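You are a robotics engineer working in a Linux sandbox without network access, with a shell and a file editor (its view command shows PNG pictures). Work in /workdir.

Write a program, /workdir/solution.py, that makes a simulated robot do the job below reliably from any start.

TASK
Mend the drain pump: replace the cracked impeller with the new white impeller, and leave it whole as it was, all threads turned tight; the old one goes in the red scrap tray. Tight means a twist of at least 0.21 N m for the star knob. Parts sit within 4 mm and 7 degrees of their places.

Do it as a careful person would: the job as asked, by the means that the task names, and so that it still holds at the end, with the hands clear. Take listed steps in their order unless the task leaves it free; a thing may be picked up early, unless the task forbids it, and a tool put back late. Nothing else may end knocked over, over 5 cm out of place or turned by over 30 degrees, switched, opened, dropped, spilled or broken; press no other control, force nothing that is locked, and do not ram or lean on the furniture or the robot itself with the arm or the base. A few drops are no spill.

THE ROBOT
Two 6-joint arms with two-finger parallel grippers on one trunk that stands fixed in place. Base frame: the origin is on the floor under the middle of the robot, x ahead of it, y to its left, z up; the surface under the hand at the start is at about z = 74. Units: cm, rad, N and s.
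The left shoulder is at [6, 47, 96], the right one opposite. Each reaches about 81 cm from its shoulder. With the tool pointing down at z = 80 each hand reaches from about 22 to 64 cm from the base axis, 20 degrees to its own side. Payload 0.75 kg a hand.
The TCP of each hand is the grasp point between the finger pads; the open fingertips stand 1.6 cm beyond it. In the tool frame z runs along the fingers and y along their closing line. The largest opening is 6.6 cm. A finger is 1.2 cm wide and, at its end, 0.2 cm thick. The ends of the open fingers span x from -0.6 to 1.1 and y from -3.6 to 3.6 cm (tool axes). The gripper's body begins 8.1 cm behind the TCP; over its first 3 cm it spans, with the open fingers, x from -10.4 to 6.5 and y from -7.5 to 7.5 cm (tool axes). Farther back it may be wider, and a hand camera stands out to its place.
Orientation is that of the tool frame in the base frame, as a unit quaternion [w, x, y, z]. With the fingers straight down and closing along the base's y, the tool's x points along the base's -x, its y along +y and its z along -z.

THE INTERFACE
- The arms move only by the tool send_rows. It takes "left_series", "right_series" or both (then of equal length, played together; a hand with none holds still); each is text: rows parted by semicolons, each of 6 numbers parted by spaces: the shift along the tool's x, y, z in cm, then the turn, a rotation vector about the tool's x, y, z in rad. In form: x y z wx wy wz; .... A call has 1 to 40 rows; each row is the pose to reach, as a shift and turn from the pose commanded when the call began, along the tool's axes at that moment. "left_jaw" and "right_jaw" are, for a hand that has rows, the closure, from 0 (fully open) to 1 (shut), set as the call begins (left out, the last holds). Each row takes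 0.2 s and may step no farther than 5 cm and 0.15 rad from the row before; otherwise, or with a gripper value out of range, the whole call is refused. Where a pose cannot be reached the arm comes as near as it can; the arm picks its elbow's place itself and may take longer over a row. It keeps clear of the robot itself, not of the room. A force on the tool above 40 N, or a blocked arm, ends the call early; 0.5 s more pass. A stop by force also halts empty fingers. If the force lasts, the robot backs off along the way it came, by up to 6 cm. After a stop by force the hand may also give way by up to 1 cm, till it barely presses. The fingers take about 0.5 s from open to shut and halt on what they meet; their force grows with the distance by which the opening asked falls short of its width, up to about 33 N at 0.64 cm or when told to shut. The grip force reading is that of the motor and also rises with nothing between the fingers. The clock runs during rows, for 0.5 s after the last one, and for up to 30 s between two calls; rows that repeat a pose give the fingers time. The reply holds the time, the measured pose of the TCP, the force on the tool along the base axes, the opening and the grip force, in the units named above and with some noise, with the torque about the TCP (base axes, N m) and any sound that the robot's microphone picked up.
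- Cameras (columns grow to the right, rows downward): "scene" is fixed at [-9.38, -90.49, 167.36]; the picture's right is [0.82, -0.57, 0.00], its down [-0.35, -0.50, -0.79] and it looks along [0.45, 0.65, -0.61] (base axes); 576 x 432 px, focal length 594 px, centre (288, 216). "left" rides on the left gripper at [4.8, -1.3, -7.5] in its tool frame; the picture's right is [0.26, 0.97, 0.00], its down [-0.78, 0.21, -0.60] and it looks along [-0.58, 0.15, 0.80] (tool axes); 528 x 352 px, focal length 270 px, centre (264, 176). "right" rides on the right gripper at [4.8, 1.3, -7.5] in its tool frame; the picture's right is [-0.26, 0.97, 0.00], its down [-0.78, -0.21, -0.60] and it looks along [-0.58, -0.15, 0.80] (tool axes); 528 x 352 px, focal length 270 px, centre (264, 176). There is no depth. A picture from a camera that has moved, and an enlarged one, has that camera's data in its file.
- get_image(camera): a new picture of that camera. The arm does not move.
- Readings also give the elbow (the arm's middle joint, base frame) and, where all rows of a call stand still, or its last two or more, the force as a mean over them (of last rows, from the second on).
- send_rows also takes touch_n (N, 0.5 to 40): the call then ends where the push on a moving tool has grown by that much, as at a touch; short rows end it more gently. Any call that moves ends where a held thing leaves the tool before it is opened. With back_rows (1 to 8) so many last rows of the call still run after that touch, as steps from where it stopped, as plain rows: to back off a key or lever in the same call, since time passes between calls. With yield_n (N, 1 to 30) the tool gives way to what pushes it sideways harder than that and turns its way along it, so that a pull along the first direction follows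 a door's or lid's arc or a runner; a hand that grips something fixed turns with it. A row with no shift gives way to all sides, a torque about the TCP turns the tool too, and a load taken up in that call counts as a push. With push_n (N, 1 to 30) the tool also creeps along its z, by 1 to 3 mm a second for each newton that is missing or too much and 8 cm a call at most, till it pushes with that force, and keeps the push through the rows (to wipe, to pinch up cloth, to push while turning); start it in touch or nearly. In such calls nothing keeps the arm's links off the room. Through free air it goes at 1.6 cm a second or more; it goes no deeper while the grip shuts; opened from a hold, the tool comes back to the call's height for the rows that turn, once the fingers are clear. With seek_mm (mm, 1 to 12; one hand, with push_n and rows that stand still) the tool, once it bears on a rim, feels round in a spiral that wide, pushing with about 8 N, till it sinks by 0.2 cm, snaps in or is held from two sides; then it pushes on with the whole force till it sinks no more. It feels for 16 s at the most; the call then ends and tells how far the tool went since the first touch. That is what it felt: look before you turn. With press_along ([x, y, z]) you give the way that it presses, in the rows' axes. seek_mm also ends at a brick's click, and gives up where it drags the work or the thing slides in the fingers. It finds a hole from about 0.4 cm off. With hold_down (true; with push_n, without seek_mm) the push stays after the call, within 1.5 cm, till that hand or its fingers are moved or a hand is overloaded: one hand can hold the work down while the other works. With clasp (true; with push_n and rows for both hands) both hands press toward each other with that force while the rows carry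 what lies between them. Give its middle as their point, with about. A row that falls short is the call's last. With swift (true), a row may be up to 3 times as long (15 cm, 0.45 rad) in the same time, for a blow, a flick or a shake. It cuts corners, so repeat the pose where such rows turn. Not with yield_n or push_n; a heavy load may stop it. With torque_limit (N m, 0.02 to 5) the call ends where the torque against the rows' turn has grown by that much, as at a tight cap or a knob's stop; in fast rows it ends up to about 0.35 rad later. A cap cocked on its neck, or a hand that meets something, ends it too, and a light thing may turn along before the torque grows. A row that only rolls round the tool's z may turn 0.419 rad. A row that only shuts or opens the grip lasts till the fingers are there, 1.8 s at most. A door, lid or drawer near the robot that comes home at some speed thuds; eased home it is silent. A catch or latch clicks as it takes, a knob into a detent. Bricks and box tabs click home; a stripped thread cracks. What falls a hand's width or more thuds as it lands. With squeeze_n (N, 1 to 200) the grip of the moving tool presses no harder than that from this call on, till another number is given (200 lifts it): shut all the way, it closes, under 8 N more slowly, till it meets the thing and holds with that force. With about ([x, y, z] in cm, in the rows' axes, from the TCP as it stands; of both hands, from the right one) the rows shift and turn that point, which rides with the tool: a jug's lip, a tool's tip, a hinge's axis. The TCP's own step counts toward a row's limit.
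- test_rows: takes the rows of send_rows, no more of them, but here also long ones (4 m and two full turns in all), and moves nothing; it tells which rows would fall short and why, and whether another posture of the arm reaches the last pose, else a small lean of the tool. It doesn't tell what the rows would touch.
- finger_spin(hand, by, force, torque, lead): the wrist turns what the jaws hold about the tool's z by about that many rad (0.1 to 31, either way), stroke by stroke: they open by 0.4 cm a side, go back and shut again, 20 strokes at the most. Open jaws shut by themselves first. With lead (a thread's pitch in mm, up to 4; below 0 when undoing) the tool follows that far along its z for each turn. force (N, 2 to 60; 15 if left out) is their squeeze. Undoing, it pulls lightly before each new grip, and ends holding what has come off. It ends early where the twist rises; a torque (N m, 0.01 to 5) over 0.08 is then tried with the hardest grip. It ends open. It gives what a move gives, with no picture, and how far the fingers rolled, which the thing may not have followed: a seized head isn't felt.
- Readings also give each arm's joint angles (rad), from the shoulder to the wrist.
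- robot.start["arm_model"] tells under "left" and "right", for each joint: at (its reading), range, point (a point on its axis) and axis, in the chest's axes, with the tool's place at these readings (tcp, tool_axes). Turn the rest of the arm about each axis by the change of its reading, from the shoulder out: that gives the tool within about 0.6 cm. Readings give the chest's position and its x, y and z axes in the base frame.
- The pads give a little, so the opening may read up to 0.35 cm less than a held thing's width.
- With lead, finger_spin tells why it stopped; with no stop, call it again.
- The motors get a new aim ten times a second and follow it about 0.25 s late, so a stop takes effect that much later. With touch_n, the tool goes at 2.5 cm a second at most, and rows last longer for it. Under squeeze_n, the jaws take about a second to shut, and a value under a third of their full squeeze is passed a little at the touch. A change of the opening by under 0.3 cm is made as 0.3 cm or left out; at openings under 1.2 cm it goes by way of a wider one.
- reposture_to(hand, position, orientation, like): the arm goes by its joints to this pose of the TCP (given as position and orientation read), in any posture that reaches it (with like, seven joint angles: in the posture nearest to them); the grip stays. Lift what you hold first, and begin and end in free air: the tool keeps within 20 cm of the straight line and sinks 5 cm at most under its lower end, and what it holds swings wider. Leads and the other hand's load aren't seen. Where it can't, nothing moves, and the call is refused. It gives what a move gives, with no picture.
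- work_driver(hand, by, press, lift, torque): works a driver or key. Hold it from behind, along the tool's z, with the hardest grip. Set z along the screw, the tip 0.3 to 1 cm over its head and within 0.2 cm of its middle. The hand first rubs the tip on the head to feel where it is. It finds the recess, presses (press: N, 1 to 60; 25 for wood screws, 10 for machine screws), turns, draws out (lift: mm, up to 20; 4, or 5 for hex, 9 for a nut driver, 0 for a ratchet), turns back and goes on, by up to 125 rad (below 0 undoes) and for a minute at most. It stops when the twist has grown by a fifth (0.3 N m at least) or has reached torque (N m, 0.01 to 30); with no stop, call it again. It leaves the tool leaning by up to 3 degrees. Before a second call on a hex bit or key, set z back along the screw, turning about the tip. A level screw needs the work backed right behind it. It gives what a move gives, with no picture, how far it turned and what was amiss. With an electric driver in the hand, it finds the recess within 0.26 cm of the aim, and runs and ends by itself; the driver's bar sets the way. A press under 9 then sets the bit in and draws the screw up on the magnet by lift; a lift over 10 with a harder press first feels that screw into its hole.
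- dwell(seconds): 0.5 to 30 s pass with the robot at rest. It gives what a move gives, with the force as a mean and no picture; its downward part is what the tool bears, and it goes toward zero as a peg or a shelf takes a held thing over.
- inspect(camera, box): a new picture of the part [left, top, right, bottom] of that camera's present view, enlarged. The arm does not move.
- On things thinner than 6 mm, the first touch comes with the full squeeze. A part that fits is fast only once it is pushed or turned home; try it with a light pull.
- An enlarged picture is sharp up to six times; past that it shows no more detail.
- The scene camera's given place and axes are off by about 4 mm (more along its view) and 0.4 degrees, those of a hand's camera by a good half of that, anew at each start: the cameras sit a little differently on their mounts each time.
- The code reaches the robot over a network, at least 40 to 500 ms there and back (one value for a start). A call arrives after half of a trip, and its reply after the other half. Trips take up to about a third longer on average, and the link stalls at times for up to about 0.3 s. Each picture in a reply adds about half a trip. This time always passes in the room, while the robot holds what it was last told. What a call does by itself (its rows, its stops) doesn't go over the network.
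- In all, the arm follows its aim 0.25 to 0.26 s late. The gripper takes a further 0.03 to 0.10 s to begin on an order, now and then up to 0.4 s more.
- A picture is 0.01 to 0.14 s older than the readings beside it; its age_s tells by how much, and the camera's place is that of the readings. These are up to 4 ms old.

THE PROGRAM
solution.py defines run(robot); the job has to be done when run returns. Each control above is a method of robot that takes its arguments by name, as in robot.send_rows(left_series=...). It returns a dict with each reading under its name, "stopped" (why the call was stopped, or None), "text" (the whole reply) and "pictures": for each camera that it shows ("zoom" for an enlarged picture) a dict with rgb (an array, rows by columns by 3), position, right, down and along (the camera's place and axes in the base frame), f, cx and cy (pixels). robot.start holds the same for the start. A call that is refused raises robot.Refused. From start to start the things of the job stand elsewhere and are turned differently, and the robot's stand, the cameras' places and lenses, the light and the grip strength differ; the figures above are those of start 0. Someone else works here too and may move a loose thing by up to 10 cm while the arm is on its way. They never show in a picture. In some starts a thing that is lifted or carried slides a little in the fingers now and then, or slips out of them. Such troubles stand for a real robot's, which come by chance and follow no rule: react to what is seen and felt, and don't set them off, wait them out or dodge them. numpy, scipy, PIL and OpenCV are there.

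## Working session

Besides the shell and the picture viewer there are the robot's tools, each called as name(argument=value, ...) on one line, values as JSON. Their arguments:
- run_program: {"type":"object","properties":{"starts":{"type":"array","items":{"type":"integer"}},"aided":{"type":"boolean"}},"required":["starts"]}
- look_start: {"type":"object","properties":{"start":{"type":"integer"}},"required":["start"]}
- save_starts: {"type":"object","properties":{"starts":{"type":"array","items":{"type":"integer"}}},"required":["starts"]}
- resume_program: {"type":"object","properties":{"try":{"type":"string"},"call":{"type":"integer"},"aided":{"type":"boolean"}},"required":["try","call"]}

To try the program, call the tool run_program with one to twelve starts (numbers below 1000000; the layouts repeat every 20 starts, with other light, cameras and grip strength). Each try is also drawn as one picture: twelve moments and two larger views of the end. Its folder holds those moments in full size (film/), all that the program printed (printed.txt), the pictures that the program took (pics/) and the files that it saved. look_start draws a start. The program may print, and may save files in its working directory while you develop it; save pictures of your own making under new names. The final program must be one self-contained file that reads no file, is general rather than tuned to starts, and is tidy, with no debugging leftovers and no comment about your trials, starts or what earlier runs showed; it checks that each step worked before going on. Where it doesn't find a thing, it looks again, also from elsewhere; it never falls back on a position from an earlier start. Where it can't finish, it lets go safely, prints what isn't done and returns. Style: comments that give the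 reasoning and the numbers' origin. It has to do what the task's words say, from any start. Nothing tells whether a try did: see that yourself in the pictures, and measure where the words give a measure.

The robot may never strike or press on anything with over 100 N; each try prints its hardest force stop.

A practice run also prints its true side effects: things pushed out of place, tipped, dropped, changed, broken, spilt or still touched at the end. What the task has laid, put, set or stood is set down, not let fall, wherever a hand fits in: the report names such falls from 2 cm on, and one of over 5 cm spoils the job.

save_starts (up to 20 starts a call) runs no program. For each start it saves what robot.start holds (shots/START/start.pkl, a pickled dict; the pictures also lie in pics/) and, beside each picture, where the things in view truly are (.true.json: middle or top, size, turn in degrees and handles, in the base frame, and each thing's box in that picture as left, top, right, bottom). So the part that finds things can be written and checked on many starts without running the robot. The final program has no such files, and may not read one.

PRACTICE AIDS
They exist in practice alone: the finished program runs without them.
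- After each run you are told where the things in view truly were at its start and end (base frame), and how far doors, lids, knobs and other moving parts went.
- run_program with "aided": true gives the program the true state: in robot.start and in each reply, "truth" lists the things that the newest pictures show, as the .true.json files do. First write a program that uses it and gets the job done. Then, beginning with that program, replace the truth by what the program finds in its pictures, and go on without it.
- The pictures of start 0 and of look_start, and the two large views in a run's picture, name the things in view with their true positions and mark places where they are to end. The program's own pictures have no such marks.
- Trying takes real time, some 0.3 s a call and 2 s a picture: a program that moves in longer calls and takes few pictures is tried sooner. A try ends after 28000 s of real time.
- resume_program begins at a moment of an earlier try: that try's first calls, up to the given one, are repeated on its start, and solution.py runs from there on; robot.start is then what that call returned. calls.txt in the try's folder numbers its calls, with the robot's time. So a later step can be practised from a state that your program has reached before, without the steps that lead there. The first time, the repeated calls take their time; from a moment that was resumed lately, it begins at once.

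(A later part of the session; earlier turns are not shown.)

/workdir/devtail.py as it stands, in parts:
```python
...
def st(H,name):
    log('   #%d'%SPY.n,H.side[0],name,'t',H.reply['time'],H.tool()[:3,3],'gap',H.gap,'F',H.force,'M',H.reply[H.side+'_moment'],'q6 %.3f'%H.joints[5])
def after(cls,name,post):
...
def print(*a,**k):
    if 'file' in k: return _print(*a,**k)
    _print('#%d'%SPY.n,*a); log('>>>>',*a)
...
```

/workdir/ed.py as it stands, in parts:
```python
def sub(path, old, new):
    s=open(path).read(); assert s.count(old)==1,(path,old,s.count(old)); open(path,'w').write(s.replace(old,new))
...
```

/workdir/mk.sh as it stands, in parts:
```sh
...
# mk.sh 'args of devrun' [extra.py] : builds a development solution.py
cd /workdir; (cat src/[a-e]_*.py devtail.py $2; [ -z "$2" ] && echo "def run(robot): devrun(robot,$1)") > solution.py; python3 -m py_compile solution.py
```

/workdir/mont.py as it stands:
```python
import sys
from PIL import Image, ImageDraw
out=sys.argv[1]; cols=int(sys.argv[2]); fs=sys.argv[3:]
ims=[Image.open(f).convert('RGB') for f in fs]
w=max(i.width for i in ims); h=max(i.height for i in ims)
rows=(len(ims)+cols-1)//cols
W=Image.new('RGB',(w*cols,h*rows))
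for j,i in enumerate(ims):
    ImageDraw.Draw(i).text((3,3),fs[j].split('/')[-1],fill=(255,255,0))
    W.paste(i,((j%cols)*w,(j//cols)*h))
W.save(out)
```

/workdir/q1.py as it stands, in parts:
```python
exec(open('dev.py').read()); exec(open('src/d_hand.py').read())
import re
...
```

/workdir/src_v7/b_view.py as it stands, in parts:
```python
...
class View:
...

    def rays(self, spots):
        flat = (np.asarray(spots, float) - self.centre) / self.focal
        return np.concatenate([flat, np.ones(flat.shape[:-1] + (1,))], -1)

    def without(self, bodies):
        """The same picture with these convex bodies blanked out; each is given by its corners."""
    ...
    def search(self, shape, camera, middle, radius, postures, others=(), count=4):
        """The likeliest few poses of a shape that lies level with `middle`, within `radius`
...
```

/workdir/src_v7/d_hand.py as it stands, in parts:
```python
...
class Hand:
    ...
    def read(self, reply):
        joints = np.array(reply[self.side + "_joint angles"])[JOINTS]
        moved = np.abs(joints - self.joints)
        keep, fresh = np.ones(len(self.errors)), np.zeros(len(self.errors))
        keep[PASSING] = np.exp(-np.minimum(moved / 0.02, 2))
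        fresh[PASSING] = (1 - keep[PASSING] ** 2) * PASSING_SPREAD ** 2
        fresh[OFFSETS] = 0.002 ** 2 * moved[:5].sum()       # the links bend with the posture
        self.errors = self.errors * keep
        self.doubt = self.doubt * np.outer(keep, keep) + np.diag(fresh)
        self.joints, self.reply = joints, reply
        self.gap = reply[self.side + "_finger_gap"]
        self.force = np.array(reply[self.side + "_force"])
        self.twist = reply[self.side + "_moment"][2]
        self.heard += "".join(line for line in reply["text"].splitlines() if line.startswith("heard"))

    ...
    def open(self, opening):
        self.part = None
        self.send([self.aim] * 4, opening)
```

run_program(starts=[74,75,76,77,78,79,80,81,82,83,84,85], aided=true)

```text
start 74: the program ran to its end; ended at 1844 s after 698 calls; force stops 0; side effects: none; picture: runs/069_start74/film.png
truly, at the start (base frame, cm): pump motor middle [49.0, -9.0, 77.5], turned -90.0 degrees; pump housing middle [47.6, -9.0, 82.6], turned -90.0 degrees; white impeller middle [53.0, -30.5, 75.8], turned -90.0 degrees; star knob middle [49.0, -3.3, 82.5], turned -90.0 degrees; star knob middle [49.0, -14.7, 82.5], turned -90.0 degrees; scrap top [51.4, 20.8, 74.4], turned -78.0 degrees; red scrap tray middle [51.4, 20.8, 75.2], turned -78.0 degrees; spares board middle [53.0, -34.0, 75.1], turned -90.0 degrees
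truly, at the end (base frame, cm): pump motor middle [49.0, -8.8, 77.5], turned -90.0 degrees; pump housing middle [47.6, -8.7, 82.6], turned -90.0 degrees; star knob middle [49.1, -14.5, 82.5], turned 36.0 degrees; cracked impeller middle [51.5, 20.9, 75.4], turned -30.0 degrees; scrap top [52.1, 20.4, 74.4], turned -78.0 degrees; spares board middle [53.0, -34.0, 75.1], turned -90.0 degrees; red scrap tray middle [52.1, 20.4, 75.2], turned -78.0 degrees
#389 Setback in fitting the lint guard : the lint guard isn't where it was
#559 The first knob is tight at 0.39 N m.
#674 The second knob is tight at 0.48 N m.
#698 done up to 13 cpu 44

start 75: the program ran to its end; ended at 2053 s after 754 calls; force stops 0; side effects: none; picture: runs/069_start75/film.png
truly, at the start (base frame, cm): pump motor middle [49.0, -9.0, 77.5], turned -90.0 degrees; pump housing middle [47.6, -9.0, 82.6], turned -90.0 degrees; white impeller middle [51.8, -38.6, 75.8], turned -96.0 degrees; star knob middle [49.0, -3.3, 82.5], turned -90.0 degrees; star knob middle [49.0, -14.7, 82.5], turned -90.0 degrees; scrap top [53.0, 16.0, 74.4], turned -90.0 degrees; spares board middle [50.8, -36.4, 75.1], turned -80.0 degrees; red scrap tray middle [53.0, 16.0, 75.2], turned -90.0 degrees; drain pump leaflet middle [77.5, -10.8, 87.3], turned -84.0 degrees
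truly, at the end (base frame, cm): pump motor middle [49.3, -9.4, 77.5], turned -91.0 degrees; pump housing middle [47.9, -9.3, 82.6], turned -90.0 degrees; star knob middle [49.3, -3.7, 82.5], turned 98.0 degrees; star knob middle [49.2, -15.1, 82.5], turned 82.0 degrees; cracked impeller middle [53.0, 16.1, 75.4], turned -33.0 degrees; scrap top [53.1, 16.0, 74.4], turned -90.0 degrees; spares board middle [50.8, -36.4, 75.1], turned -80.0 degrees; red scrap tray middle [53.1, 16.0, 75.2], turned -90.0 degrees
#247 Setback in taking off the housing : the housing slipped out of the fingers
#420 Setback in fitting the lint guard : the lint guard isn't where it was
#601 The first knob is tight at 0.39 N m.
#732 The second knob is tight at 0.39 N m.
#754 done up to 13 cpu 70

start 76: the program ran to its end; ended at 1600 s after 698 calls; force stops 0; side effects: none; picture: runs/069_start76/film.png
truly, at the start (base frame, cm): pump motor middle [49.0, -14.0, 77.5], turned -90.0 degrees; pump housing middle [47.6, -14.0, 82.6], turned -90.0 degrees; white impeller middle [53.0, -35.5, 75.8], turned -90.0 degrees; star knob middle [49.0, -8.3, 82.5], turned -90.0 degrees; star knob middle [49.0, -19.7, 82.5], turned -90.0 degrees; scrap top [53.0, 11.0, 74.4], turned -90.0 degrees; red scrap tray middle [53.0, 11.0, 75.2], turned -90.0 degrees; spares board middle [53.0, -39.0, 75.1], turned -90.0 degrees; drain pump leaflet middle [78.3, -22.8, 87.3], turned -91.0 degrees
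truly, at the end (base frame, cm): pump motor middle [48.8, -13.7, 77.5], turned -90.0 degrees; pump housing middle [47.4, -13.7, 82.6], turned -90.0 degrees; star knob middle [48.8, -8.0, 82.5], turned 100.0 degrees; star knob middle [48.8, -19.4, 82.5], turned 24.0 degrees; cracked impeller middle [53.6, 10.8, 75.4], turned -37.0 degrees; scrap top [53.2, 10.9, 74.4], turned -90.0 degrees; spares board middle [53.0, -39.0, 75.1], turned -90.0 degrees; red scrap tray middle [53.2, 10.9, 75.2], turned -90.0 degrees
#557 The first knob is tight at 0.39 N m.
#675 The second knob is tight at 0.36 N m.
#698 done up to 13 cpu 42

start 77: the program ran to its end; ended at 1695 s after 731 calls; force stops 0; side effects: none; picture: runs/069_start77/film.png
truly, at the start (base frame, cm): pump motor middle [49.0, -9.0, 77.5], turned -90.0 degrees; pump housing middle [47.6, -9.0, 82.6], turned -90.0 degrees; white impeller middle [50.7, -41.6, 75.8], turned 116.0 degrees; star knob middle [49.0, -3.3, 82.5], turned -90.0 degrees; star knob middle [49.0, -14.7, 82.5], turned -90.0 degrees; scrap top [53.0, 16.0, 74.4], turned -90.0 degrees; red scrap tray middle [53.0, 16.0, 75.2], turned -90.0 degrees; spares board middle [51.0, -39.1, 75.1], turned -85.0 degrees
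truly, at the end (base frame, cm): pump motor middle [48.6, -8.6, 77.5], turned -90.0 degrees; pump housing middle [47.2, -8.6, 82.6], turned -90.0 degrees; star knob middle [48.6, -14.3, 82.5], turned 38.0 degrees; cracked impeller middle [53.3, 16.0, 75.4], turned -32.0 degrees; scrap top [53.1, 16.0, 74.4], turned -90.0 degrees; spares board middle [51.0, -39.1, 75.1], turned -85.0 degrees; red scrap tray middle [53.1, 16.0, 75.2], turned -90.0 degrees
#392 Setback in fitting the lint guard : the lint guard isn't where it was
#589 The first knob is tight at 0.39 N m.
#709 The second knob is tight at 0.44 N m.
#731 done up to 13 cpu 62

start 78: the program ran to its end; ended at 1635 s after 715 calls; force stops 0; side effects: none; picture: runs/069_start78/film.png
truly, at the start (base frame, cm): pump motor middle [49.0, -14.0, 77.5], turned -90.0 degrees; pump housing middle [47.6, -14.0, 82.6], turned -90.0 degrees; white impeller middle [56.4, -45.3, 75.8], turned 106.0 degrees; star knob middle [49.0, -8.3, 82.5], turned -90.0 degrees; star knob middle [49.0, -19.7, 82.5], turned -90.0 degrees; scrap top [53.0, 11.0, 74.4], turned -90.0 degrees; spares board middle [52.8, -40.6, 75.1], turned -92.0 degrees; red scrap tray middle [53.0, 11.0, 75.2], turned -90.0 degrees
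truly, at the end (base frame, cm): pump motor middle [48.9, -13.9, 77.5], turned -90.0 degrees; pump housing middle [47.4, -14.0, 82.6], turned -90.0 degrees; star knob middle [48.9, -19.6, 82.5], turned 35.0 degrees; cracked impeller middle [52.7, 11.3, 75.4], turned -38.0 degrees; scrap top [53.1, 10.9, 74.4], turned -90.0 degrees; spares board middle [52.7, -40.6, 75.1], turned -92.0 degrees; red scrap tray middle [53.1, 10.9, 75.2], turned -90.0 degrees
#569 The first knob is tight at 0.45 N m.
#694 The second knob is tight at 0.42 N m.
#715 done up to 13 cpu 59

start 79: the program ran to its end; ended at 1695 s after 713 calls; force stops 0; side effects: none; picture: runs/069_start79/film.png
truly, at the start (base frame, cm): pump motor middle [49.0, -14.0, 77.5], turned -90.0 degrees; pump housing middle [47.6, -14.0, 82.6], turned -90.0 degrees; white impeller middle [53.0, -35.5, 75.8], turned -90.0 degrees; star knob middle [49.0, -8.3, 82.5], turned -90.0 degrees; star knob middle [49.0, -19.7, 82.5], turned -90.0 degrees; scrap top [53.0, 11.0, 74.4], turned -90.0 degrees; spares board middle [53.0, -39.0, 75.1], turned -90.0 degrees; red scrap tray middle [53.0, 11.0, 75.2], turned -90.0 degrees
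truly, at the end (base frame, cm): pump motor middle [49.5, -14.8, 77.5], turned -90.0 degrees; pump housing middle [48.0, -14.8, 82.6], turned -90.0 degrees; star knob middle [49.5, -9.1, 82.5], turned 100.0 degrees; cracked impeller middle [53.2, 10.4, 75.4], turned -38.0 degrees; scrap top [53.2, 10.8, 74.4], turned -90.0 degrees; spares board middle [53.0, -39.0, 75.1], turned -90.0 degrees; red scrap tray middle [53.2, 10.8, 75.2], turned -90.0 degrees
#574 The first knob is tight at 0.42 N m.
#693 The second knob is tight at 0.39 N m.
#713 done up to 13 cpu 57

start 80: the program ran to its end; ended at 1665 s after 736 calls; force stops 0; side effects: none; picture: runs/069_start80/film.png
truly, at the start (base frame, cm): pump motor middle [49.0, -9.0, 77.5], turned -90.0 degrees; pump housing middle [47.6, -9.0, 82.6], turned -90.0 degrees; white impeller middle [50.6, -42.1, 75.8], turned -54.0 degrees; star knob middle [49.0, -3.3, 82.5], turned -90.0 degrees; star knob middle [49.0, -14.7, 82.5], turned -90.0 degrees; scrap top [53.0, 16.0, 74.4], turned -90.0 degrees; red scrap tray middle [53.0, 16.0, 75.2], turned -90.0 degrees; spares board middle [50.3, -35.8, 75.1], turned -89.0 degrees
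truly, at the end (base frame, cm): pump motor middle [48.5, -8.6, 77.5], turned -89.0 degrees; pump housing middle [47.1, -8.6, 82.6], turned -90.0 degrees; star knob middle [48.4, -2.9, 82.5], turned 73.0 degrees; star knob middle [48.5, -14.3, 82.5], turned 102.0 degrees; cracked impeller middle [53.6, 15.6, 75.4], turned -33.0 degrees; scrap top [53.2, 15.9, 74.4], turned -90.0 degrees; spares board middle [50.3, -35.8, 75.1], turned -89.0 degrees; red scrap tray middle [53.2, 15.9, 75.2], turned -90.0 degrees
#458 Setback in screwing on the first knob : the first knob slipped out of the fingers
#605 The first knob is tight at 0.36 N m.
#713 The second knob is tight at 0.50 N m.
#736 done up to 13 cpu 69

start 81: the program ran to its end; ended at 1750 s after 710 calls; force stops 0; side effects: none; picture: runs/069_start81/film.png
truly, at the start (base frame, cm): pump motor middle [49.0, -9.0, 77.5], turned -90.0 degrees; pump housing middle [47.6, -9.0, 82.6], turned -90.0 degrees; white impeller middle [54.8, -41.1, 75.8], turned 92.0 degrees; star knob middle [49.0, -3.3, 82.5], turned -90.0 degrees; star knob middle [49.0, -14.7, 82.5], turned -90.0 degrees; scrap top [53.0, 16.0, 74.4], turned -90.0 degrees; red scrap tray middle [53.0, 16.0, 75.2], turned -90.0 degrees; spares board middle [52.1, -35.0, 75.1], turned -87.0 degrees
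truly, at the end (base frame, cm): pump motor middle [48.5, -8.6, 77.5], turned -89.0 degrees; pump housing middle [47.1, -8.6, 82.6], turned -89.0 degrees; star knob middle [48.6, -14.3, 82.5], turned 40.0 degrees; cracked impeller middle [52.8, 16.1, 75.4], turned -33.0 degrees; scrap top [53.0, 16.0, 74.4], turned -90.0 degrees; spares board middle [52.1, -35.0, 75.1], turned -87.0 degrees; red scrap tray middle [53.0, 16.0, 75.2], turned -90.0 degrees
#560 The first knob is tight at 0.38 N m.
#687 The second knob is tight at 0.38 N m.
#710 done up to 13 cpu 41

start 82: the program ran to its end; ended at 1752 s after 758 calls; force stops 0; side effects: none; picture: runs/069_start82/film.png
truly, at the start (base frame, cm): pump motor middle [49.0, -9.0, 77.5], turned -90.0 degrees; pump housing middle [47.6, -9.0, 82.6], turned -90.0 degrees; white impeller middle [53.0, -30.5, 75.8], turned -90.0 degrees; star knob middle [49.0, -3.3, 82.5], turned -90.0 degrees; star knob middle [49.0, -14.7, 82.5], turned -90.0 degrees; scrap top [53.0, 16.0, 74.4], turned -90.0 degrees; red scrap tray middle [53.0, 16.0, 75.2], turned -90.0 degrees; spares board middle [53.0, -34.0, 75.1], turned -90.0 degrees
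truly, at the end (base frame, cm): pump motor middle [48.8, -8.8, 77.5], turned -89.0 degrees; pump housing middle [47.3, -8.9, 82.6], turned -90.0 degrees; star knob middle [48.8, -3.1, 82.5], turned 82.0 degrees; star knob middle [48.9, -14.5, 82.5], turned 98.0 degrees; cracked impeller middle [53.9, 15.6, 75.4], turned -33.0 degrees; scrap top [53.2, 15.9, 74.4], turned -90.0 degrees; spares board middle [53.0, -34.0, 75.1], turned -90.0 degrees; red scrap tray middle [53.2, 15.9, 75.2], turned -90.0 degrees
#460 Setback in screwing on the first knob : the first knob isn't where it was
#607 The first knob is tight at 0.44 N m.
#735 The second knob is tight at 0.40 N m.
#758 done up to 13 cpu 47

start 83: the program ran to its end; ended at 1744 s after 764 calls; force stops 0; side effects: none; picture: runs/069_start83/film.png
truly, at the start (base frame, cm): pump motor middle [49.0, -9.0, 77.5], turned -90.0 degrees; pump housing middle [47.6, -9.0, 82.6], turned -90.0 degrees; white impeller middle [50.7, -35.8, 75.8], turned -169.0 degrees; star knob middle [49.0, -3.3, 82.5], turned -90.0 degrees; star knob middle [49.0, -14.7, 82.5], turned -90.0 degrees; scrap top [53.0, 16.0, 74.4], turned -90.0 degrees; spares board middle [53.0, -34.0, 75.1], turned -90.0 degrees; red scrap tray middle [53.0, 16.0, 75.2], turned -90.0 degrees; drain pump leaflet middle [77.5, -15.3, 87.3], turned -84.0 degrees
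truly, at the end (base frame, cm): pump motor middle [48.7, -8.8, 77.5], turned -89.0 degrees; pump housing middle [47.2, -8.7, 82.6], turned -89.0 degrees; star knob middle [48.6, -3.1, 82.5], turned 100.0 degrees; cracked impeller middle [52.9, 16.1, 75.4], turned -32.0 degrees; scrap top [53.0, 16.0, 74.4], turned -90.0 degrees; spares board middle [53.0, -34.0, 75.1], turned -90.0 degrees; red scrap tray middle [53.0, 16.0, 75.2], turned -90.0 degrees
#439 Setback in fitting the housing : the housing slipped out of the fingers
#597 The first knob is tight at 0.36 N m.
#619 Setback in screwing on the second knob : the second knob slipped out of the fingers
#742 The second knob is tight at 0.40 N m.
#764 done up to 13 cpu 52

start 84: the program ran to its end; ended at 1588 s after 692 calls; force stops 0; side effects: none; picture: runs/069_start84/film.png
truly, at the start (base frame, cm): pump motor middle [49.0, -9.0, 77.5], turned -90.0 degrees; pump housing middle [47.6, -9.0, 82.6], turned -90.0 degrees; white impeller middle [46.5, -37.2, 75.8], turned 45.0 degrees; star knob middle [49.0, -3.3, 82.5], turned -90.0 degrees; star knob middle [49.0, -14.7, 82.5], turned -90.0 degrees; scrap top [53.0, 16.0, 74.4], turned -90.0 degrees; red scrap tray middle [53.0, 16.0, 75.2], turned -90.0 degrees
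truly, at the end (base frame, cm): pump motor middle [49.0, -9.4, 77.5], turned -90.0 degrees; pump housing middle [47.6, -9.3, 82.6], turned -91.0 degrees; star knob middle [48.9, -15.1, 82.5], turned 36.0 degrees; cracked impeller middle [53.3, 15.7, 75.4], turned -33.0 degrees; scrap top [53.2, 15.9, 74.4], turned -90.0 degrees; spares board middle [52.8, -34.0, 75.1], turned -89.0 degrees; red scrap tray middle [53.2, 15.9, 75.2], turned -90.0 degrees
#551 The first knob is tight at 0.37 N m.
#672 The second knob is tight at 0.35 N m.
#692 done up to 13 cpu 42

start 85: the program ran to its end; ended at 1615 s after 703 calls; force stops 0; side effects: none; picture: runs/069_start85/film.png
truly, at the start (base frame, cm): pump motor middle [49.0, -19.0, 77.5], turned -90.0 degrees; pump housing middle [47.6, -19.0, 82.6], turned -90.0 degrees; white impeller middle [39.6, -45.7, 75.0], turned -74.0 degrees; star knob middle [49.0, -13.3, 82.5], turned -90.0 degrees; star knob middle [49.0, -24.7, 82.5], turned -90.0 degrees; scrap top [53.0, 6.0, 74.4], turned -90.0 degrees; red scrap tray middle [53.0, 6.0, 75.2], turned -90.0 degrees; spares board middle [56.0, -48.0, 75.1], turned -82.0 degrees
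truly, at the end (base frame, cm): pump motor middle [49.1, -19.0, 77.5], turned -90.0 degrees; pump housing middle [47.8, -19.1, 82.6], turned -89.0 degrees; star knob middle [49.2, -24.7, 82.5], turned 103.0 degrees; cracked impeller middle [52.9, 6.0, 75.4], turned -40.0 degrees; scrap top [53.1, 5.9, 74.4], turned -90.0 degrees; spares board middle [56.0, -48.0, 75.1], turned -82.0 degrees
#377 Setback in fitting the lint guard : the lint guard isn't where it was
#560 The first knob is tight at 0.36 N m.
#682 The second knob is tight at 0.42 N m.
#703 done up to 13 cpu 43
```

```bash
cd /workdir; diff -r src src_v7 && echo same; for d in runs/069_start*; do echo $d; grep "truth motor" $d/log.txt | grep guard | tail -1 | cut -c1-330; grep -h -o "heard: [a-z, ]*" $d/log.txt | sort | uniq -c | tr '\n' ';'; echo; done
```

```text
same
runs/069_start74
      truth motor [49.0, -8.8, 77.5] y-90.0 t0 | guard [49.1, -8.8, 80.7] y-89.0 t0 | housing [47.6, -8.7, 82.6] y-90.0 t0 | impeller [49.0, -8.8, 80.6] y-89.0 t0 | knob [49.0, -3.1, 82.5] y96.0 t0 | knob [49.1, -14.5, 82.5] y36.0 t0 | impeller [51.5, 20.9, 75.4] y-30.0 t0
      1 heard: pop;      1 heard: snap;
runs/069_start75
      truth motor [49.3, -9.4, 77.5] y-91.0 t0 | guard [49.2, -9.3, 80.7] y-91.0 t0 | housing [47.9, -9.3, 82.6] y-90.0 t0 | impeller [49.3, -9.4, 80.6] y-91.0 t0 | knob [49.3, -3.7, 82.5] y98.0 t0 | knob [49.2, -15.1, 82.5] y82.0 t0 | impeller [53.0, 16.1, 75.4] y-33.0 t0
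      1 heard: pop;      1 heard: snap;
runs/069_start76
      truth motor [48.8, -13.7, 77.5] y-90.0 t0 | guard [48.9, -13.7, 80.7] y-91.0 t0 | housing [47.4, -13.7, 82.6] y-90.0 t0 | impeller [48.8, -13.7, 80.6] y-89.0 t0 | knob [48.8, -8.0, 82.5] y100.0 t0 | knob [48.8, -19.4, 82.5] y24.0 t0 | impeller [53.6, 10.8, 75.4] y-37.0 t0
      1 heard: pop;      1 heard: snap;
runs/069_start77
      truth motor [48.6, -8.6, 77.5] y-90.0 t0 | guard [48.5, -8.7, 80.7] y-90.0 t0 | housing [47.2, -8.6, 82.6] y-90.0 t0 | impeller [48.6, -8.6, 80.6] y-180.0 t0 | knob [48.5, -2.9, 82.5] y80.0 t0 | knob [48.6, -14.3, 82.5] y38.0 t0 | impeller [53.3, 16.0, 75.4] y-32.0 t0
      1 heard: pop;      1 heard: snap;
runs/069_start78
      truth motor [48.9, -13.9, 77.5] y-90.0 t0 | guard [49.0, -13.9, 80.7] y-90.0 t0 | housing [47.4, -14.0, 82.6] y-90.0 t0 | impeller [48.9, -13.9, 80.6] y-180.0 t0 | knob [48.9, -8.2, 82.5] y-25.0 t0 | knob [48.9, -19.6, 82.5] y35.0 t0 | impeller [52.7, 11.3, 75.4] y-38.0 t0
      1 heard: pop;      1 heard: snap;
runs/069_start79
      truth motor [49.5, -14.8, 77.5] y-90.0 t0 | guard [49.5, -14.8, 80.7] y-90.0 t0 | housing [48.0, -14.8, 82.6] y-90.0 t0 | impeller [49.5, -14.8, 80.6] y-89.0 t0 | knob [49.5, -9.1, 82.5] y100.0 t0 | knob [49.5, -20.5, 82.5] y38.0 t0 | impeller [53.2, 10.4, 75.4] y-38.0 t0
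      1 heard: pop;      1 heard: snap;
runs/069_start80
      truth motor [48.5, -8.6, 77.5] y-89.0 t0 | guard [48.5, -8.7, 80.7] y-89.0 t0 | housing [47.1, -8.6, 82.6] y-90.0 t0 | impeller [48.5, -8.6, 80.6] y1.0 t0 | knob [48.4, -2.9, 82.5] y73.0 t0 | knob [48.5, -14.3, 82.5] y102.0 t0 | impeller [53.6, 15.6, 75.4] y-33.0 t0
      1 heard: pop;      1 heard: snap;
runs/069_start81
      truth motor [48.5, -8.6, 77.5] y-89.0 t0 | guard [48.4, -8.5, 80.7] y-90.0 t0 | housing [47.1, -8.6, 82.6] y-89.0 t0 | impeller [48.5, -8.6, 80.6] y90.0 t0 | knob [48.5, -2.9, 82.5] y100.0 t0 | knob [48.6, -14.3, 82.5] y40.0 t0 | impeller [52.8, 16.1, 75.4] y-33.0 t0
      1 heard: pop;      1 heard: snap;
runs/069_start82
      truth motor [48.8, -8.8, 77.5] y-89.0 t0 | guard [48.7, -8.8, 80.7] y-90.0 t0 | housing [47.3, -8.9, 82.6] y-90.0 t0 | impeller [48.8, -8.8, 80.6] y-89.0 t0 | knob [48.8, -3.1, 82.5] y82.0 t0 | knob [48.9, -14.5, 82.5] y98.0 t0 | impeller [53.9, 15.6, 75.4] y-33.0 t0
      1 heard: pop;      1 heard: snap;
runs/069_start83
      truth motor [48.7, -8.8, 77.5] y-89.0 t0 | guard [48.8, -8.7, 80.7] y-89.0 t0 | housing [47.2, -8.7, 82.6] y-89.0 t0 | impeller [48.7, -8.8, 80.6] y-179.0 t0 | knob [48.6, -3.1, 82.5] y100.0 t0 | knob [48.8, -14.5, 82.5] y42.0 t0 | impeller [52.9, 16.1, 75.4] y-32.0 t0
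      1 heard: pop;      1 heard: snap;      1 heard: thud;
runs/069_start84
      truth motor [49.0, -9.4, 77.5] y-90.0 t0 | guard [49.0, -9.4, 80.7] y-90.0 t0 | housing [47.6, -9.3, 82.6] y-91.0 t0 | impeller [49.0, -9.4, 80.6] y89.0 t0 | knob [49.0, -3.7, 82.5] y100.0 t0 | knob [48.9, -15.1, 82.5] y36.0 t0 | impeller [53.3, 15.7, 75.4] y-33.0 t0
      1 heard: pop;      1 heard: snap;
runs/069_start85
      truth motor [49.1, -19.0, 77.5] y-90.0 t0 | guard [49.1, -19.1, 80.7] y-90.0 t0 | housing [47.8, -19.1, 82.6] y-89.0 t0 | impeller [49.1, -19.0, 80.6] y1.0 t0 | knob [49.1, -13.3, 82.5] y82.0 t0 | knob [49.2, -24.7, 82.5] y103.0 t0 | impeller [52.9, 6.0, 75.4] y-40.0 t0
      1 heard: pop;      1 heard: snap;
```

View /workdir/runs/069_start83/film.png

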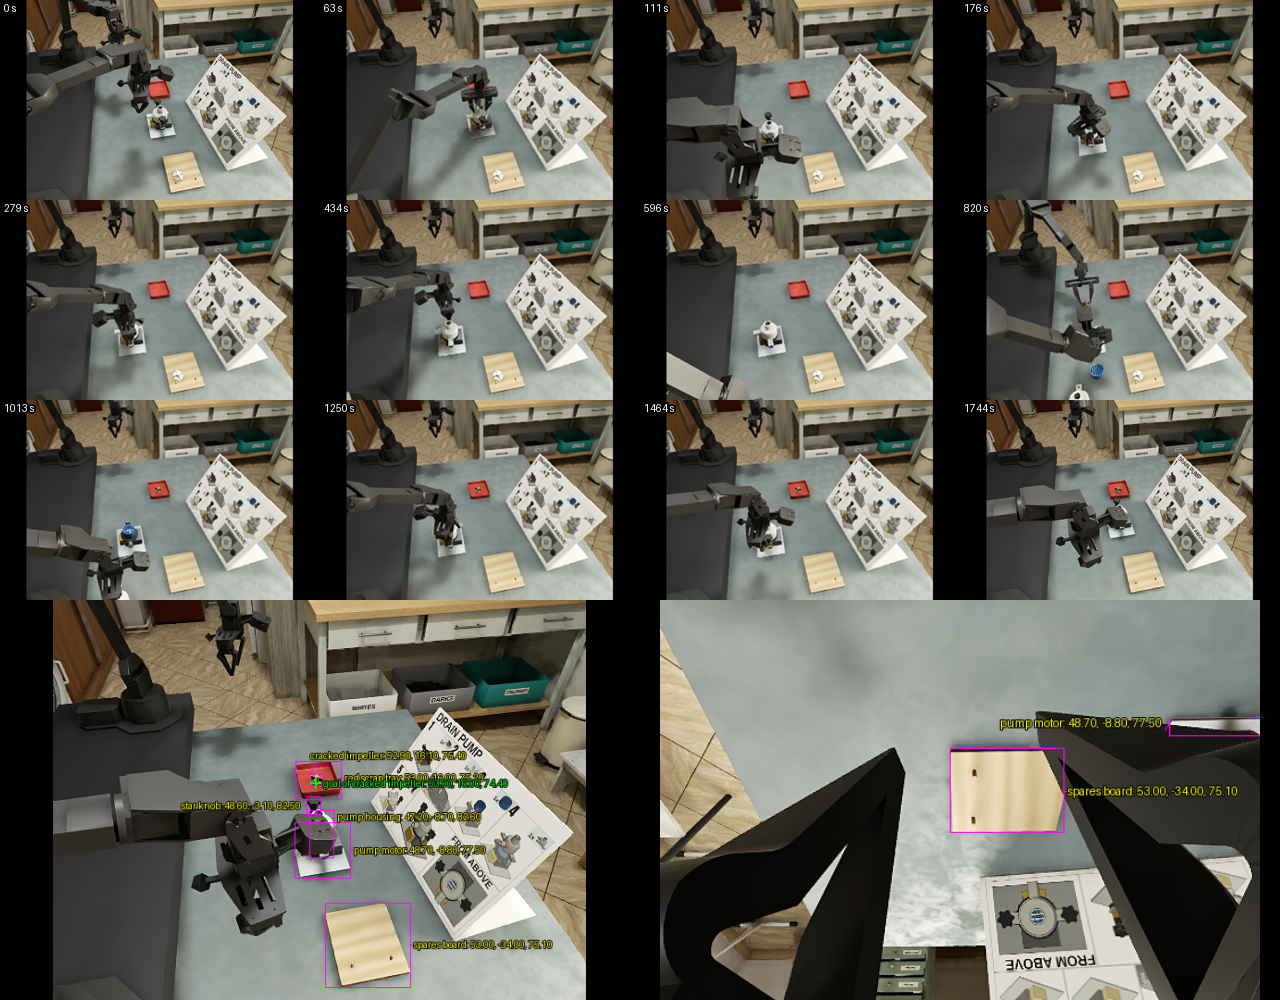

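```bash
cd /workdir; python3 - <<'E'
import ast,re,glob
src=''.join(open(f).read() for f in sorted(glob.glob('src/[a-e]_*.py')))
t=ast.parse(src)
names=[n.name for n in ast.walk(t) if isinstance(n,(ast.FunctionDef,ast.ClassDef))]
names+=[x.id for n in t.body if isinstance(n,ast.Assign) for g in n.targets for x in ast.walk(g) if isinstance(x,ast.Name)]
print('unused',[n for n in set(names) if len(re.findall(r'\b%s\b'%n,src))<2 and not n.startswith('__')])
print('rays',re.findall(r'.*\.rays\(.*',src))
attrs=set(re.findall(r'self\.(\w+)',src)); print('attrs once',[a for a in attrs if len(re.findall(r'\.%s\b'%a,src))<2])
print('long',[(i+1,len(l)) for i,l in enumerate(src.split('\n')) if len(l)>120])
print([l.strip() for l in src.split('\n') if re.search(r'truth|open\(.*["\']|pickle|debug|trial|start \d|TODO',l)])
E
head -12 src/a_geom.py
```

```text
unused []
rays []
attrs once ['learn_lag', 'screw_on', 'nearest_edges', 'unscrew', 'pull_impeller', 'return_pump', 'tighten', 'fit_impeller', 'roomy_grip', 'laying', 'survey_left', 'lean_needed', 'skin', 'scrap', 'fetch_pump', 'take_fallen', 'fit_housing', 'find_pump', 'force']
long []
[]
from contextlib import suppress
from copy import copy
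from dataclasses import dataclass
from functools import partial

import cv2
import numpy as np
from scipy.spatial.transform import Rotation

# ---------------------------------------------------------------------------
# Poses: 4 x 4 matrices, lengths in cm.
# ---------------------------------------------------------------------------
```

```bash
cd /workdir; python3 - <<'E'
from ed import *
sub('src/b_view.py','''    def rays(self, spots):
        flat = (np.asarray(spots, float) - self.centre) / self.focal
        return np.concatenate([flat, np.ones(flat.shape[:-1] + (1,))], -1)

''','')
sub('src/d_hand.py','''        self.force = np.array(reply[self.side + "_force"])
''','')
sub('devtail.py',"'F',H.force,","'F',H.reply[H.side+'_force'],")
s=open('src/a_geom.py').read()
open('src/a_geom.py','w').write('''"""Mends the drain pump: knobs, housing and lint guard come off, the cracked impeller goes into
the red tray, the white one goes on, and the rest goes back as the leaflet shows.

The arms' readings are off by more than the parts' fits allow, so all is steered by the hand
cameras: edge models of the parts are fitted to each picture, and one Kalman filter per hand
keeps both the arm's own errors and the things' places. Each step checks its result, and after
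a setback (a slip, a thing that was moved) it looks afresh and begins again.
"""

'''+s)
E
cat src/[a-e]_*.py > solution.py; python3 -m py_compile solution.py && python3 -c "
import solution; print(solution.run, solution.ATTEMPTS)"; grep -n "\.force\b\|\.rays(" solution.py; wc -l solution.py; rm -rf src_v8; cp -r src src_v8; cp solution.py final_v8.txt
```

```text
<function run at 0x7f2e94a76e80> 10
1811 solution.py
```

run_program(starts=[200,201,202,203,204,205,206,207,208,209,210,211])

```text
start 200: the program ran to its end; ended at 1830 s after 711 calls; force stops 0; side effects: none; picture: runs/070_start200/film.png
truly, at the start (base frame, cm): pump motor middle [49.0, -9.0, 77.5], turned -90.0 degrees; pump housing middle [47.6, -9.0, 82.6], turned -90.0 degrees; white impeller middle [50.6, -42.1, 75.8], turned -54.0 degrees; star knob middle [49.0, -3.3, 82.5], turned -90.0 degrees; star knob middle [49.0, -14.7, 82.5], turned -90.0 degrees; scrap top [53.0, 16.0, 74.4], turned -90.0 degrees; red scrap tray middle [53.0, 16.0, 75.2], turned -90.0 degrees; spares board middle [50.3, -35.8, 75.1], turned -89.0 degrees
truly, at the end (base frame, cm): pump motor middle [48.6, -8.9, 77.5], turned -90.0 degrees; pump housing middle [47.2, -8.9, 82.6], turned -90.0 degrees; star knob middle [48.6, -14.6, 82.5], turned 37.0 degrees; cracked impeller middle [54.0, 15.5, 75.4], turned -33.0 degrees; scrap top [53.4, 15.8, 74.4], turned -90.0 degrees; spares board middle [50.3, -35.8, 75.1], turned -89.0 degrees; red scrap tray middle [53.4, 15.8, 75.2], turned -90.0 degrees
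The first knob is tight at 0.44 N m.
The second knob is tight at 0.38 N m.
The pump is mended.

start 201: the program ran to its end; ended at 1882 s after 762 calls; force stops 0; side effects: none; picture: runs/070_start201/film.png
truly, at the start (base frame, cm): pump motor middle [49.0, -9.0, 77.5], turned -90.0 degrees; pump housing middle [47.6, -9.0, 82.6], turned -90.0 degrees; white impeller middle [54.8, -41.1, 75.8], turned 92.0 degrees; star knob middle [49.0, -3.3, 82.5], turned -90.0 degrees; star knob middle [49.0, -14.7, 82.5], turned -90.0 degrees; scrap top [53.0, 16.0, 74.4], turned -90.0 degrees; red scrap tray middle [53.0, 16.0, 75.2], turned -90.0 degrees
truly, at the end (base frame, cm): pump motor middle [49.4, -9.0, 77.5], turned -91.0 degrees; pump housing middle [48.0, -8.9, 82.6], turned -91.0 degrees; cracked impeller middle [53.1, 15.9, 75.4], turned -32.0 degrees; scrap top [53.1, 16.0, 74.4], turned -90.0 degrees; spares board middle [52.1, -35.0, 75.1], turned -87.0 degrees; red scrap tray middle [53.1, 16.0, 75.2], turned -90.0 degrees
Setback in taking off the second knob: the second knob slipped out of the fingers.
Setback in screwing on the first knob: the first knob slipped out of the fingers.
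The first knob is tight at 0.36 N m.
The second knob is tight at 0.43 N m.
The pump is mended.

start 202: the program ran to its end; ended at 1826 s after 799 calls; force stops 0; side effects: none; picture: runs/070_start202/film.png
truly, at the start (base frame, cm): pump motor middle [49.0, -9.0, 77.5], turned -90.0 degrees; pump housing middle [47.6, -9.0, 82.6], turned -90.0 degrees; white impeller middle [53.0, -30.5, 75.8], turned -90.0 degrees; star knob middle [49.0, -3.3, 82.5], turned -90.0 degrees; star knob middle [49.0, -14.7, 82.5], turned -90.0 degrees; scrap top [53.0, 16.0, 74.4], turned -90.0 degrees; red scrap tray middle [53.0, 16.0, 75.2], turned -90.0 degrees; spares board middle [53.0, -34.0, 75.1], turned -90.0 degrees
truly, at the end (base frame, cm): pump motor middle [49.3, -9.4, 77.5], turned -90.0 degrees; pump housing middle [48.0, -9.3, 82.6], turned -90.0 degrees; cracked impeller middle [53.2, 16.2, 75.4], turned -33.0 degrees; scrap top [53.0, 16.0, 74.4], turned -90.0 degrees; spares board middle [53.0, -34.0, 75.1], turned -90.0 degrees; red scrap tray middle [53.0, 16.0, 75.2], turned -90.0 degrees
Setback in scrapping the cracked impeller: the cracked impeller slipped out of the fingers.
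The first knob is tight at 0.41 N m.
The second knob is tight at 0.37 N m.
The pump is mended.

start 203: the program ran to its end; ended at 1919 s after 723 calls; force stops 0; side effects: none; picture: runs/070_start203/film.png
truly, at the start (base frame, cm): pump motor middle [49.0, -9.0, 77.5], turned -90.0 degrees; pump housing middle [47.6, -9.0, 82.6], turned -90.0 degrees; white impeller middle [50.7, -35.8, 75.8], turned -169.0 degrees; star knob middle [49.0, -3.3, 82.5], turned -90.0 degrees; star knob middle [49.0, -14.7, 82.5], turned -90.0 degrees; scrap top [53.0, 16.0, 74.4], turned -90.0 degrees; red scrap tray middle [53.0, 16.0, 75.2], turned -90.0 degrees; spares board middle [53.0, -34.0, 75.1], turned -90.0 degrees
truly, at the end (base frame, cm): pump motor middle [49.0, -8.9, 77.5], turned -90.0 degrees; pump housing middle [47.6, -8.9, 82.6], turned -90.0 degrees; star knob middle [49.0, -3.2, 82.5], turned 94.0 degrees; star knob middle [49.0, -14.6, 82.5], turned 12.0 degrees; cracked impeller middle [52.7, 16.1, 75.4], turned -32.0 degrees; scrap top [53.0, 16.0, 74.4], turned -90.0 degrees; spares board middle [53.0, -34.0, 75.1], turned -90.0 degrees; red scrap tray middle [53.0, 16.0, 75.2], turned -90.0 degrees
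The first knob is tight at 0.35 N m.
The second knob is tight at 0.43 N m.
The pump is mended.

start 204: the program ran to its end; ended at 1660 s after 686 calls; force stops 0; side effects: none; picture: runs/070_start204/film.png
truly, at the start (base frame, cm): pump motor middle [49.0, -9.0, 77.5], turned -90.0 degrees; pump housing middle [47.6, -9.0, 82.6], turned -90.0 degrees; white impeller middle [46.5, -37.2, 75.8], turned 45.0 degrees; star knob middle [49.0, -3.3, 82.5], turned -90.0 degrees; star knob middle [49.0, -14.7, 82.5], turned -90.0 degrees; scrap top [53.0, 16.0, 74.4], turned -90.0 degrees; red scrap tray middle [53.0, 16.0, 75.2], turned -90.0 degrees; spares board middle [52.8, -34.0, 75.1], turned -89.0 degrees
truly, at the end (base frame, cm): pump motor middle [48.8, -8.9, 77.5], turned -90.0 degrees; pump housing middle [47.4, -8.9, 82.6], turned -90.0 degrees; star knob middle [48.9, -3.2, 82.5], turned -38.0 degrees; cracked impeller middle [53.5, 15.8, 75.4], turned -35.0 degrees; scrap top [53.3, 15.9, 74.4], turned -90.0 degrees; spares board middle [52.8, -34.0, 75.1], turned -89.0 degrees; red scrap tray middle [53.3, 15.9, 75.2], turned -90.0 degrees
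The first knob is tight at 0.39 N m.
The second knob is tight at 0.36 N m.
The pump is mended.

start 205: the program ran to its end; ended at 1735 s after 773 calls; force stops 0; side effects: none; picture: runs/070_start205/film.png
truly, at the start (base frame, cm): pump motor middle [49.0, -19.0, 77.5], turned -90.0 degrees; pump housing middle [47.6, -19.0, 82.6], turned -90.0 degrees; white impeller middle [39.6, -45.7, 75.0], turned -74.0 degrees; star knob middle [49.0, -13.3, 82.5], turned -90.0 degrees; star knob middle [49.0, -24.7, 82.5], turned -90.0 degrees; scrap top [53.0, 6.0, 74.4], turned -90.0 degrees; red scrap tray middle [53.0, 6.0, 75.2], turned -90.0 degrees; spares board middle [56.0, -48.0, 75.1], turned -82.0 degrees; drain pump leaflet middle [76.1, -17.2, 87.3], turned -89.0 degrees
truly, at the end (base frame, cm): pump motor middle [48.6, -18.4, 77.5], turned -89.0 degrees; pump housing middle [47.2, -18.4, 82.6], turned -89.0 degrees; star knob middle [48.5, -12.7, 82.5], turned 82.0 degrees; star knob middle [48.7, -24.1, 82.5], turned -78.0 degrees; cracked impeller middle [53.0, 5.8, 75.4], turned -40.0 degrees; scrap top [53.1, 5.9, 74.4], turned -90.0 degrees; spares board middle [56.0, -48.0, 75.1], turned -82.0 degrees
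Setback in taking off the housing: the housing doesn't come off.
The first knob is tight at 0.35 N m.
The second knob is tight at 0.41 N m.
The pump is mended.

start 206: the program ran to its end; ended at 1709 s after 744 calls; force stops 0; side effects: none; picture: runs/070_start206/film.png
truly, at the start (base frame, cm): pump motor middle [49.0, -9.0, 77.5], turned -90.0 degrees; pump housing middle [47.6, -9.0, 82.6], turned -90.0 degrees; white impeller middle [46.1, -36.7, 75.7], turned -78.0 degrees; star knob middle [49.0, -3.3, 82.5], turned -90.0 degrees; star knob middle [49.0, -14.7, 82.5], turned -90.0 degrees; scrap top [53.0, 16.0, 74.4], turned -90.0 degrees; red scrap tray middle [53.0, 16.0, 75.2], turned -90.0 degrees; spares board middle [53.0, -34.0, 75.1], turned -90.0 degrees
truly, at the end (base frame, cm): pump motor middle [48.7, -8.8, 77.5], turned -89.0 degrees; pump housing middle [47.2, -8.7, 82.6], turned -89.0 degrees; star knob middle [48.6, -3.1, 82.5], turned 103.0 degrees; cracked impeller middle [52.5, 16.3, 75.4], turned -33.0 degrees; scrap top [53.0, 16.0, 74.4], turned -90.0 degrees; spares board middle [53.0, -34.0, 75.1], turned -90.0 degrees; red scrap tray middle [53.0, 16.0, 75.2], turned -90.0 degrees
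Setback in screwing on the first knob: the first knob slipped out of the fingers.
The first knob is tight at 0.40 N m.
The second knob is tight at 0.39 N m.
The pump is mended.

start 207: the program ran to its end; ended at 1576 s after 706 calls; force stops 0; side effects: none; picture: runs/070_start207/film.png
truly, at the start (base frame, cm): pump motor middle [49.0, -9.0, 77.5], turned -90.0 degrees; pump housing middle [47.6, -9.0, 82.6], turned -90.0 degrees; white impeller middle [53.0, -30.9, 75.8], turned -91.0 degrees; star knob middle [49.0, -3.3, 82.5], turned -90.0 degrees; star knob middle [49.0, -14.7, 82.5], turned -90.0 degrees; scrap top [53.0, 16.0, 74.4], turned -90.0 degrees; red scrap tray middle [53.0, 16.0, 75.2], turned -90.0 degrees; spares board middle [52.9, -34.4, 75.1], turned -91.0 degrees
truly, at the end (base frame, cm): pump motor middle [48.9, -9.5, 77.5], turned -91.0 degrees; pump housing middle [47.6, -9.4, 82.6], turned -91.0 degrees; star knob middle [49.0, -3.8, 82.5], turned 98.0 degrees; star knob middle [48.8, -15.2, 82.5], turned 36.0 degrees; cracked impeller middle [54.2, 15.7, 75.4], turned -30.0 degrees; scrap top [53.2, 16.0, 74.4], turned -90.0 degrees; spares board middle [52.9, -34.4, 75.1], turned -91.0 degrees; red scrap tray middle [53.2, 16.0, 75.2], turned -90.0 degrees
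The first knob is tight at 0.41 N m.
The second knob is tight at 0.38 N m.
The pump is mended.

start 208: the program ran to its end; ended at 1659 s after 712 calls; force stops 0; side effects: none; picture: runs/070_start208/film.png
truly, at the start (base frame, cm): pump motor middle [49.0, -19.0, 77.5], turned -90.0 degrees; pump housing middle [47.6, -19.0, 82.6], turned -90.0 degrees; white impeller middle [50.7, -48.3, 75.8], turned -166.0 degrees; star knob middle [49.0, -13.3, 82.5], turned -90.0 degrees; star knob middle [49.0, -24.7, 82.5], turned -90.0 degrees; scrap top [53.0, 6.0, 74.4], turned -90.0 degrees; red scrap tray middle [53.0, 6.0, 75.2], turned -90.0 degrees
truly, at the end (base frame, cm): pump motor middle [48.8, -19.2, 77.5], turned -90.0 degrees; pump housing middle [47.5, -19.1, 82.6], turned -90.0 degrees; star knob middle [48.8, -13.5, 82.5], turned 23.0 degrees; star knob middle [48.8, -24.9, 82.5], turned -13.0 degrees; cracked impeller middle [52.9, 5.9, 75.4], turned -43.0 degrees; scrap top [53.0, 5.9, 74.4], turned -90.0 degrees; spares board middle [52.1, -46.7, 75.1], turned -95.0 degrees
Setback in fitting the white impeller: the white impeller slipped out of the fingers.
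The first knob is tight at 0.44 N m.
The second knob is tight at 0.39 N m.
The pump is mended.

start 209: the program ran to its end; ended at 1641 s after 726 calls; force stops 0; side effects: none; picture: runs/070_start209/film.png
truly, at the start (base frame, cm): pump motor middle [49.0, -9.0, 77.5], turned -90.0 degrees; pump housing middle [47.6, -9.0, 82.6], turned -90.0 degrees; white impeller middle [54.4, -40.5, 75.8], turned 70.0 degrees; star knob middle [49.0, -3.3, 82.5], turned -90.0 degrees; star knob middle [49.0, -14.7, 82.5], turned -90.0 degrees; scrap top [53.0, 16.0, 74.4], turned -90.0 degrees; red scrap tray middle [53.0, 16.0, 75.2], turned -90.0 degrees; spares board middle [51.0, -38.1, 75.1], turned -101.0 degrees
truly, at the end (base frame, cm): pump motor middle [49.2, -9.4, 77.5], turned -90.0 degrees; pump housing middle [47.7, -9.5, 82.6], turned -90.0 degrees; star knob middle [49.2, -3.7, 82.5], turned 78.0 degrees; star knob middle [49.2, -15.1, 82.5], turned 24.0 degrees; cracked impeller middle [53.1, 15.9, 75.4], turned -33.0 degrees; scrap top [53.0, 16.0, 74.4], turned -90.0 degrees; spares board middle [51.4, -38.5, 75.1], turned -101.0 degrees; red scrap tray middle [53.0, 16.0, 75.2], turned -90.0 degrees
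Setback in fitting the white impeller: the fingers don't get round the white impeller.
The first knob is tight at 0.38 N m.
The second knob is tight at 0.41 N m.
The pump is mended.

start 210: the program ran to its end; ended at 1665 s after 701 calls; force stops 0; side effects: none; picture: runs/070_start210/film.png
truly, at the start (base frame, cm): pump motor middle [49.0, -9.0, 77.5], turned -90.0 degrees; pump housing middle [47.6, -9.0, 82.6], turned -90.0 degrees; white impeller middle [53.0, -30.5, 75.8], turned -90.0 degrees; star knob middle [49.0, -3.3, 82.5], turned -90.0 degrees; star knob middle [49.0, -14.7, 82.5], turned -90.0 degrees; scrap top [50.4, 20.2, 74.4], turned -92.0 degrees; spares board middle [53.0, -34.0, 75.1], turned -90.0 degrees; red scrap tray middle [50.4, 20.2, 75.2], turned -92.0 degrees
truly, at the end (base frame, cm): pump motor middle [48.5, -8.7, 77.5], turned -90.0 degrees; cracked impeller middle [50.6, 20.0, 75.4], turned -31.0 degrees; scrap top [50.6, 20.0, 74.4], turned -92.0 degrees; spares board middle [53.0, -34.0, 75.1], turned -90.0 degrees; red scrap tray middle [50.6, 20.0, 75.2], turned -92.0 degrees
Setback in fitting the housing: the housing isn't where it was.
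The first knob is tight at 0.36 N m.
The second knob is tight at 0.40 N m.
The pump is mended.

start 211: the program ran to its end; ended at 1571 s after 704 calls; force stops 0; side effects: none; picture: runs/070_start211/film.png
truly, at the start (base frame, cm): pump motor middle [54.0, -14.0, 77.5], turned -90.0 degrees; pump housing middle [52.6, -14.0, 82.6], turned -90.0 degrees; white impeller middle [52.3, -40.9, 75.8], turned -22.0 degrees; star knob middle [54.0, -8.3, 82.5], turned -90.0 degrees; star knob middle [54.0, -19.7, 82.5], turned -90.0 degrees; scrap top [58.0, 11.0, 74.4], turned -90.0 degrees; red scrap tray middle [58.0, 11.0, 75.2], turned -90.0 degrees; spares board middle [58.0, -39.0, 75.1], turned -90.0 degrees
truly, at the end (base frame, cm): pump motor middle [53.9, -14.1, 77.5], turned -89.0 degrees; pump housing middle [52.4, -14.1, 82.6], turned -89.0 degrees; star knob middle [53.9, -8.4, 82.5], turned 98.0 degrees; star knob middle [54.0, -19.8, 82.5], turned 18.0 degrees; cracked impeller middle [57.9, 11.0, 75.4], turned -35.0 degrees; scrap top [58.1, 10.9, 74.4], turned -90.0 degrees; spares board middle [58.0, -39.0, 75.1], turned -90.0 degrees
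The first knob is tight at 0.47 N m.
The second knob is tight at 0.41 N m.
The pump is mended.
```

```bash
cd /workdir; cmp solution.py final_v8.txt && echo "solution unchanged"; fs=""; for d in runs/070_start2*; do f=$(ls $d/pics/*_right.png | awk -F/ '{split($NF,a,"_"); print a[1]+0, $0}' | sort -n | tail -1 | cut -d' ' -f2); cp $f /tmp/end_${d##*start}.png; fs="$fs /tmp/end_${d##*start}.png"; done; python3 mont.py m0.png 3 $fs; ls runs/070_start201 runs/070_start201/film
```

```text
solution unchanged
runs/070_start201:
calls.txt
film
film.png
pics
printed.txt
solution.py

runs/070_start201/film:
00_0s.png
01_62s.png
02_124s.png
03_176s.png
04_279s.png
05_442s.png
06_678s.png
07_887s.png
08_1095s.png
09_1280s.png
10_1573s.png
11_1882s.png
```

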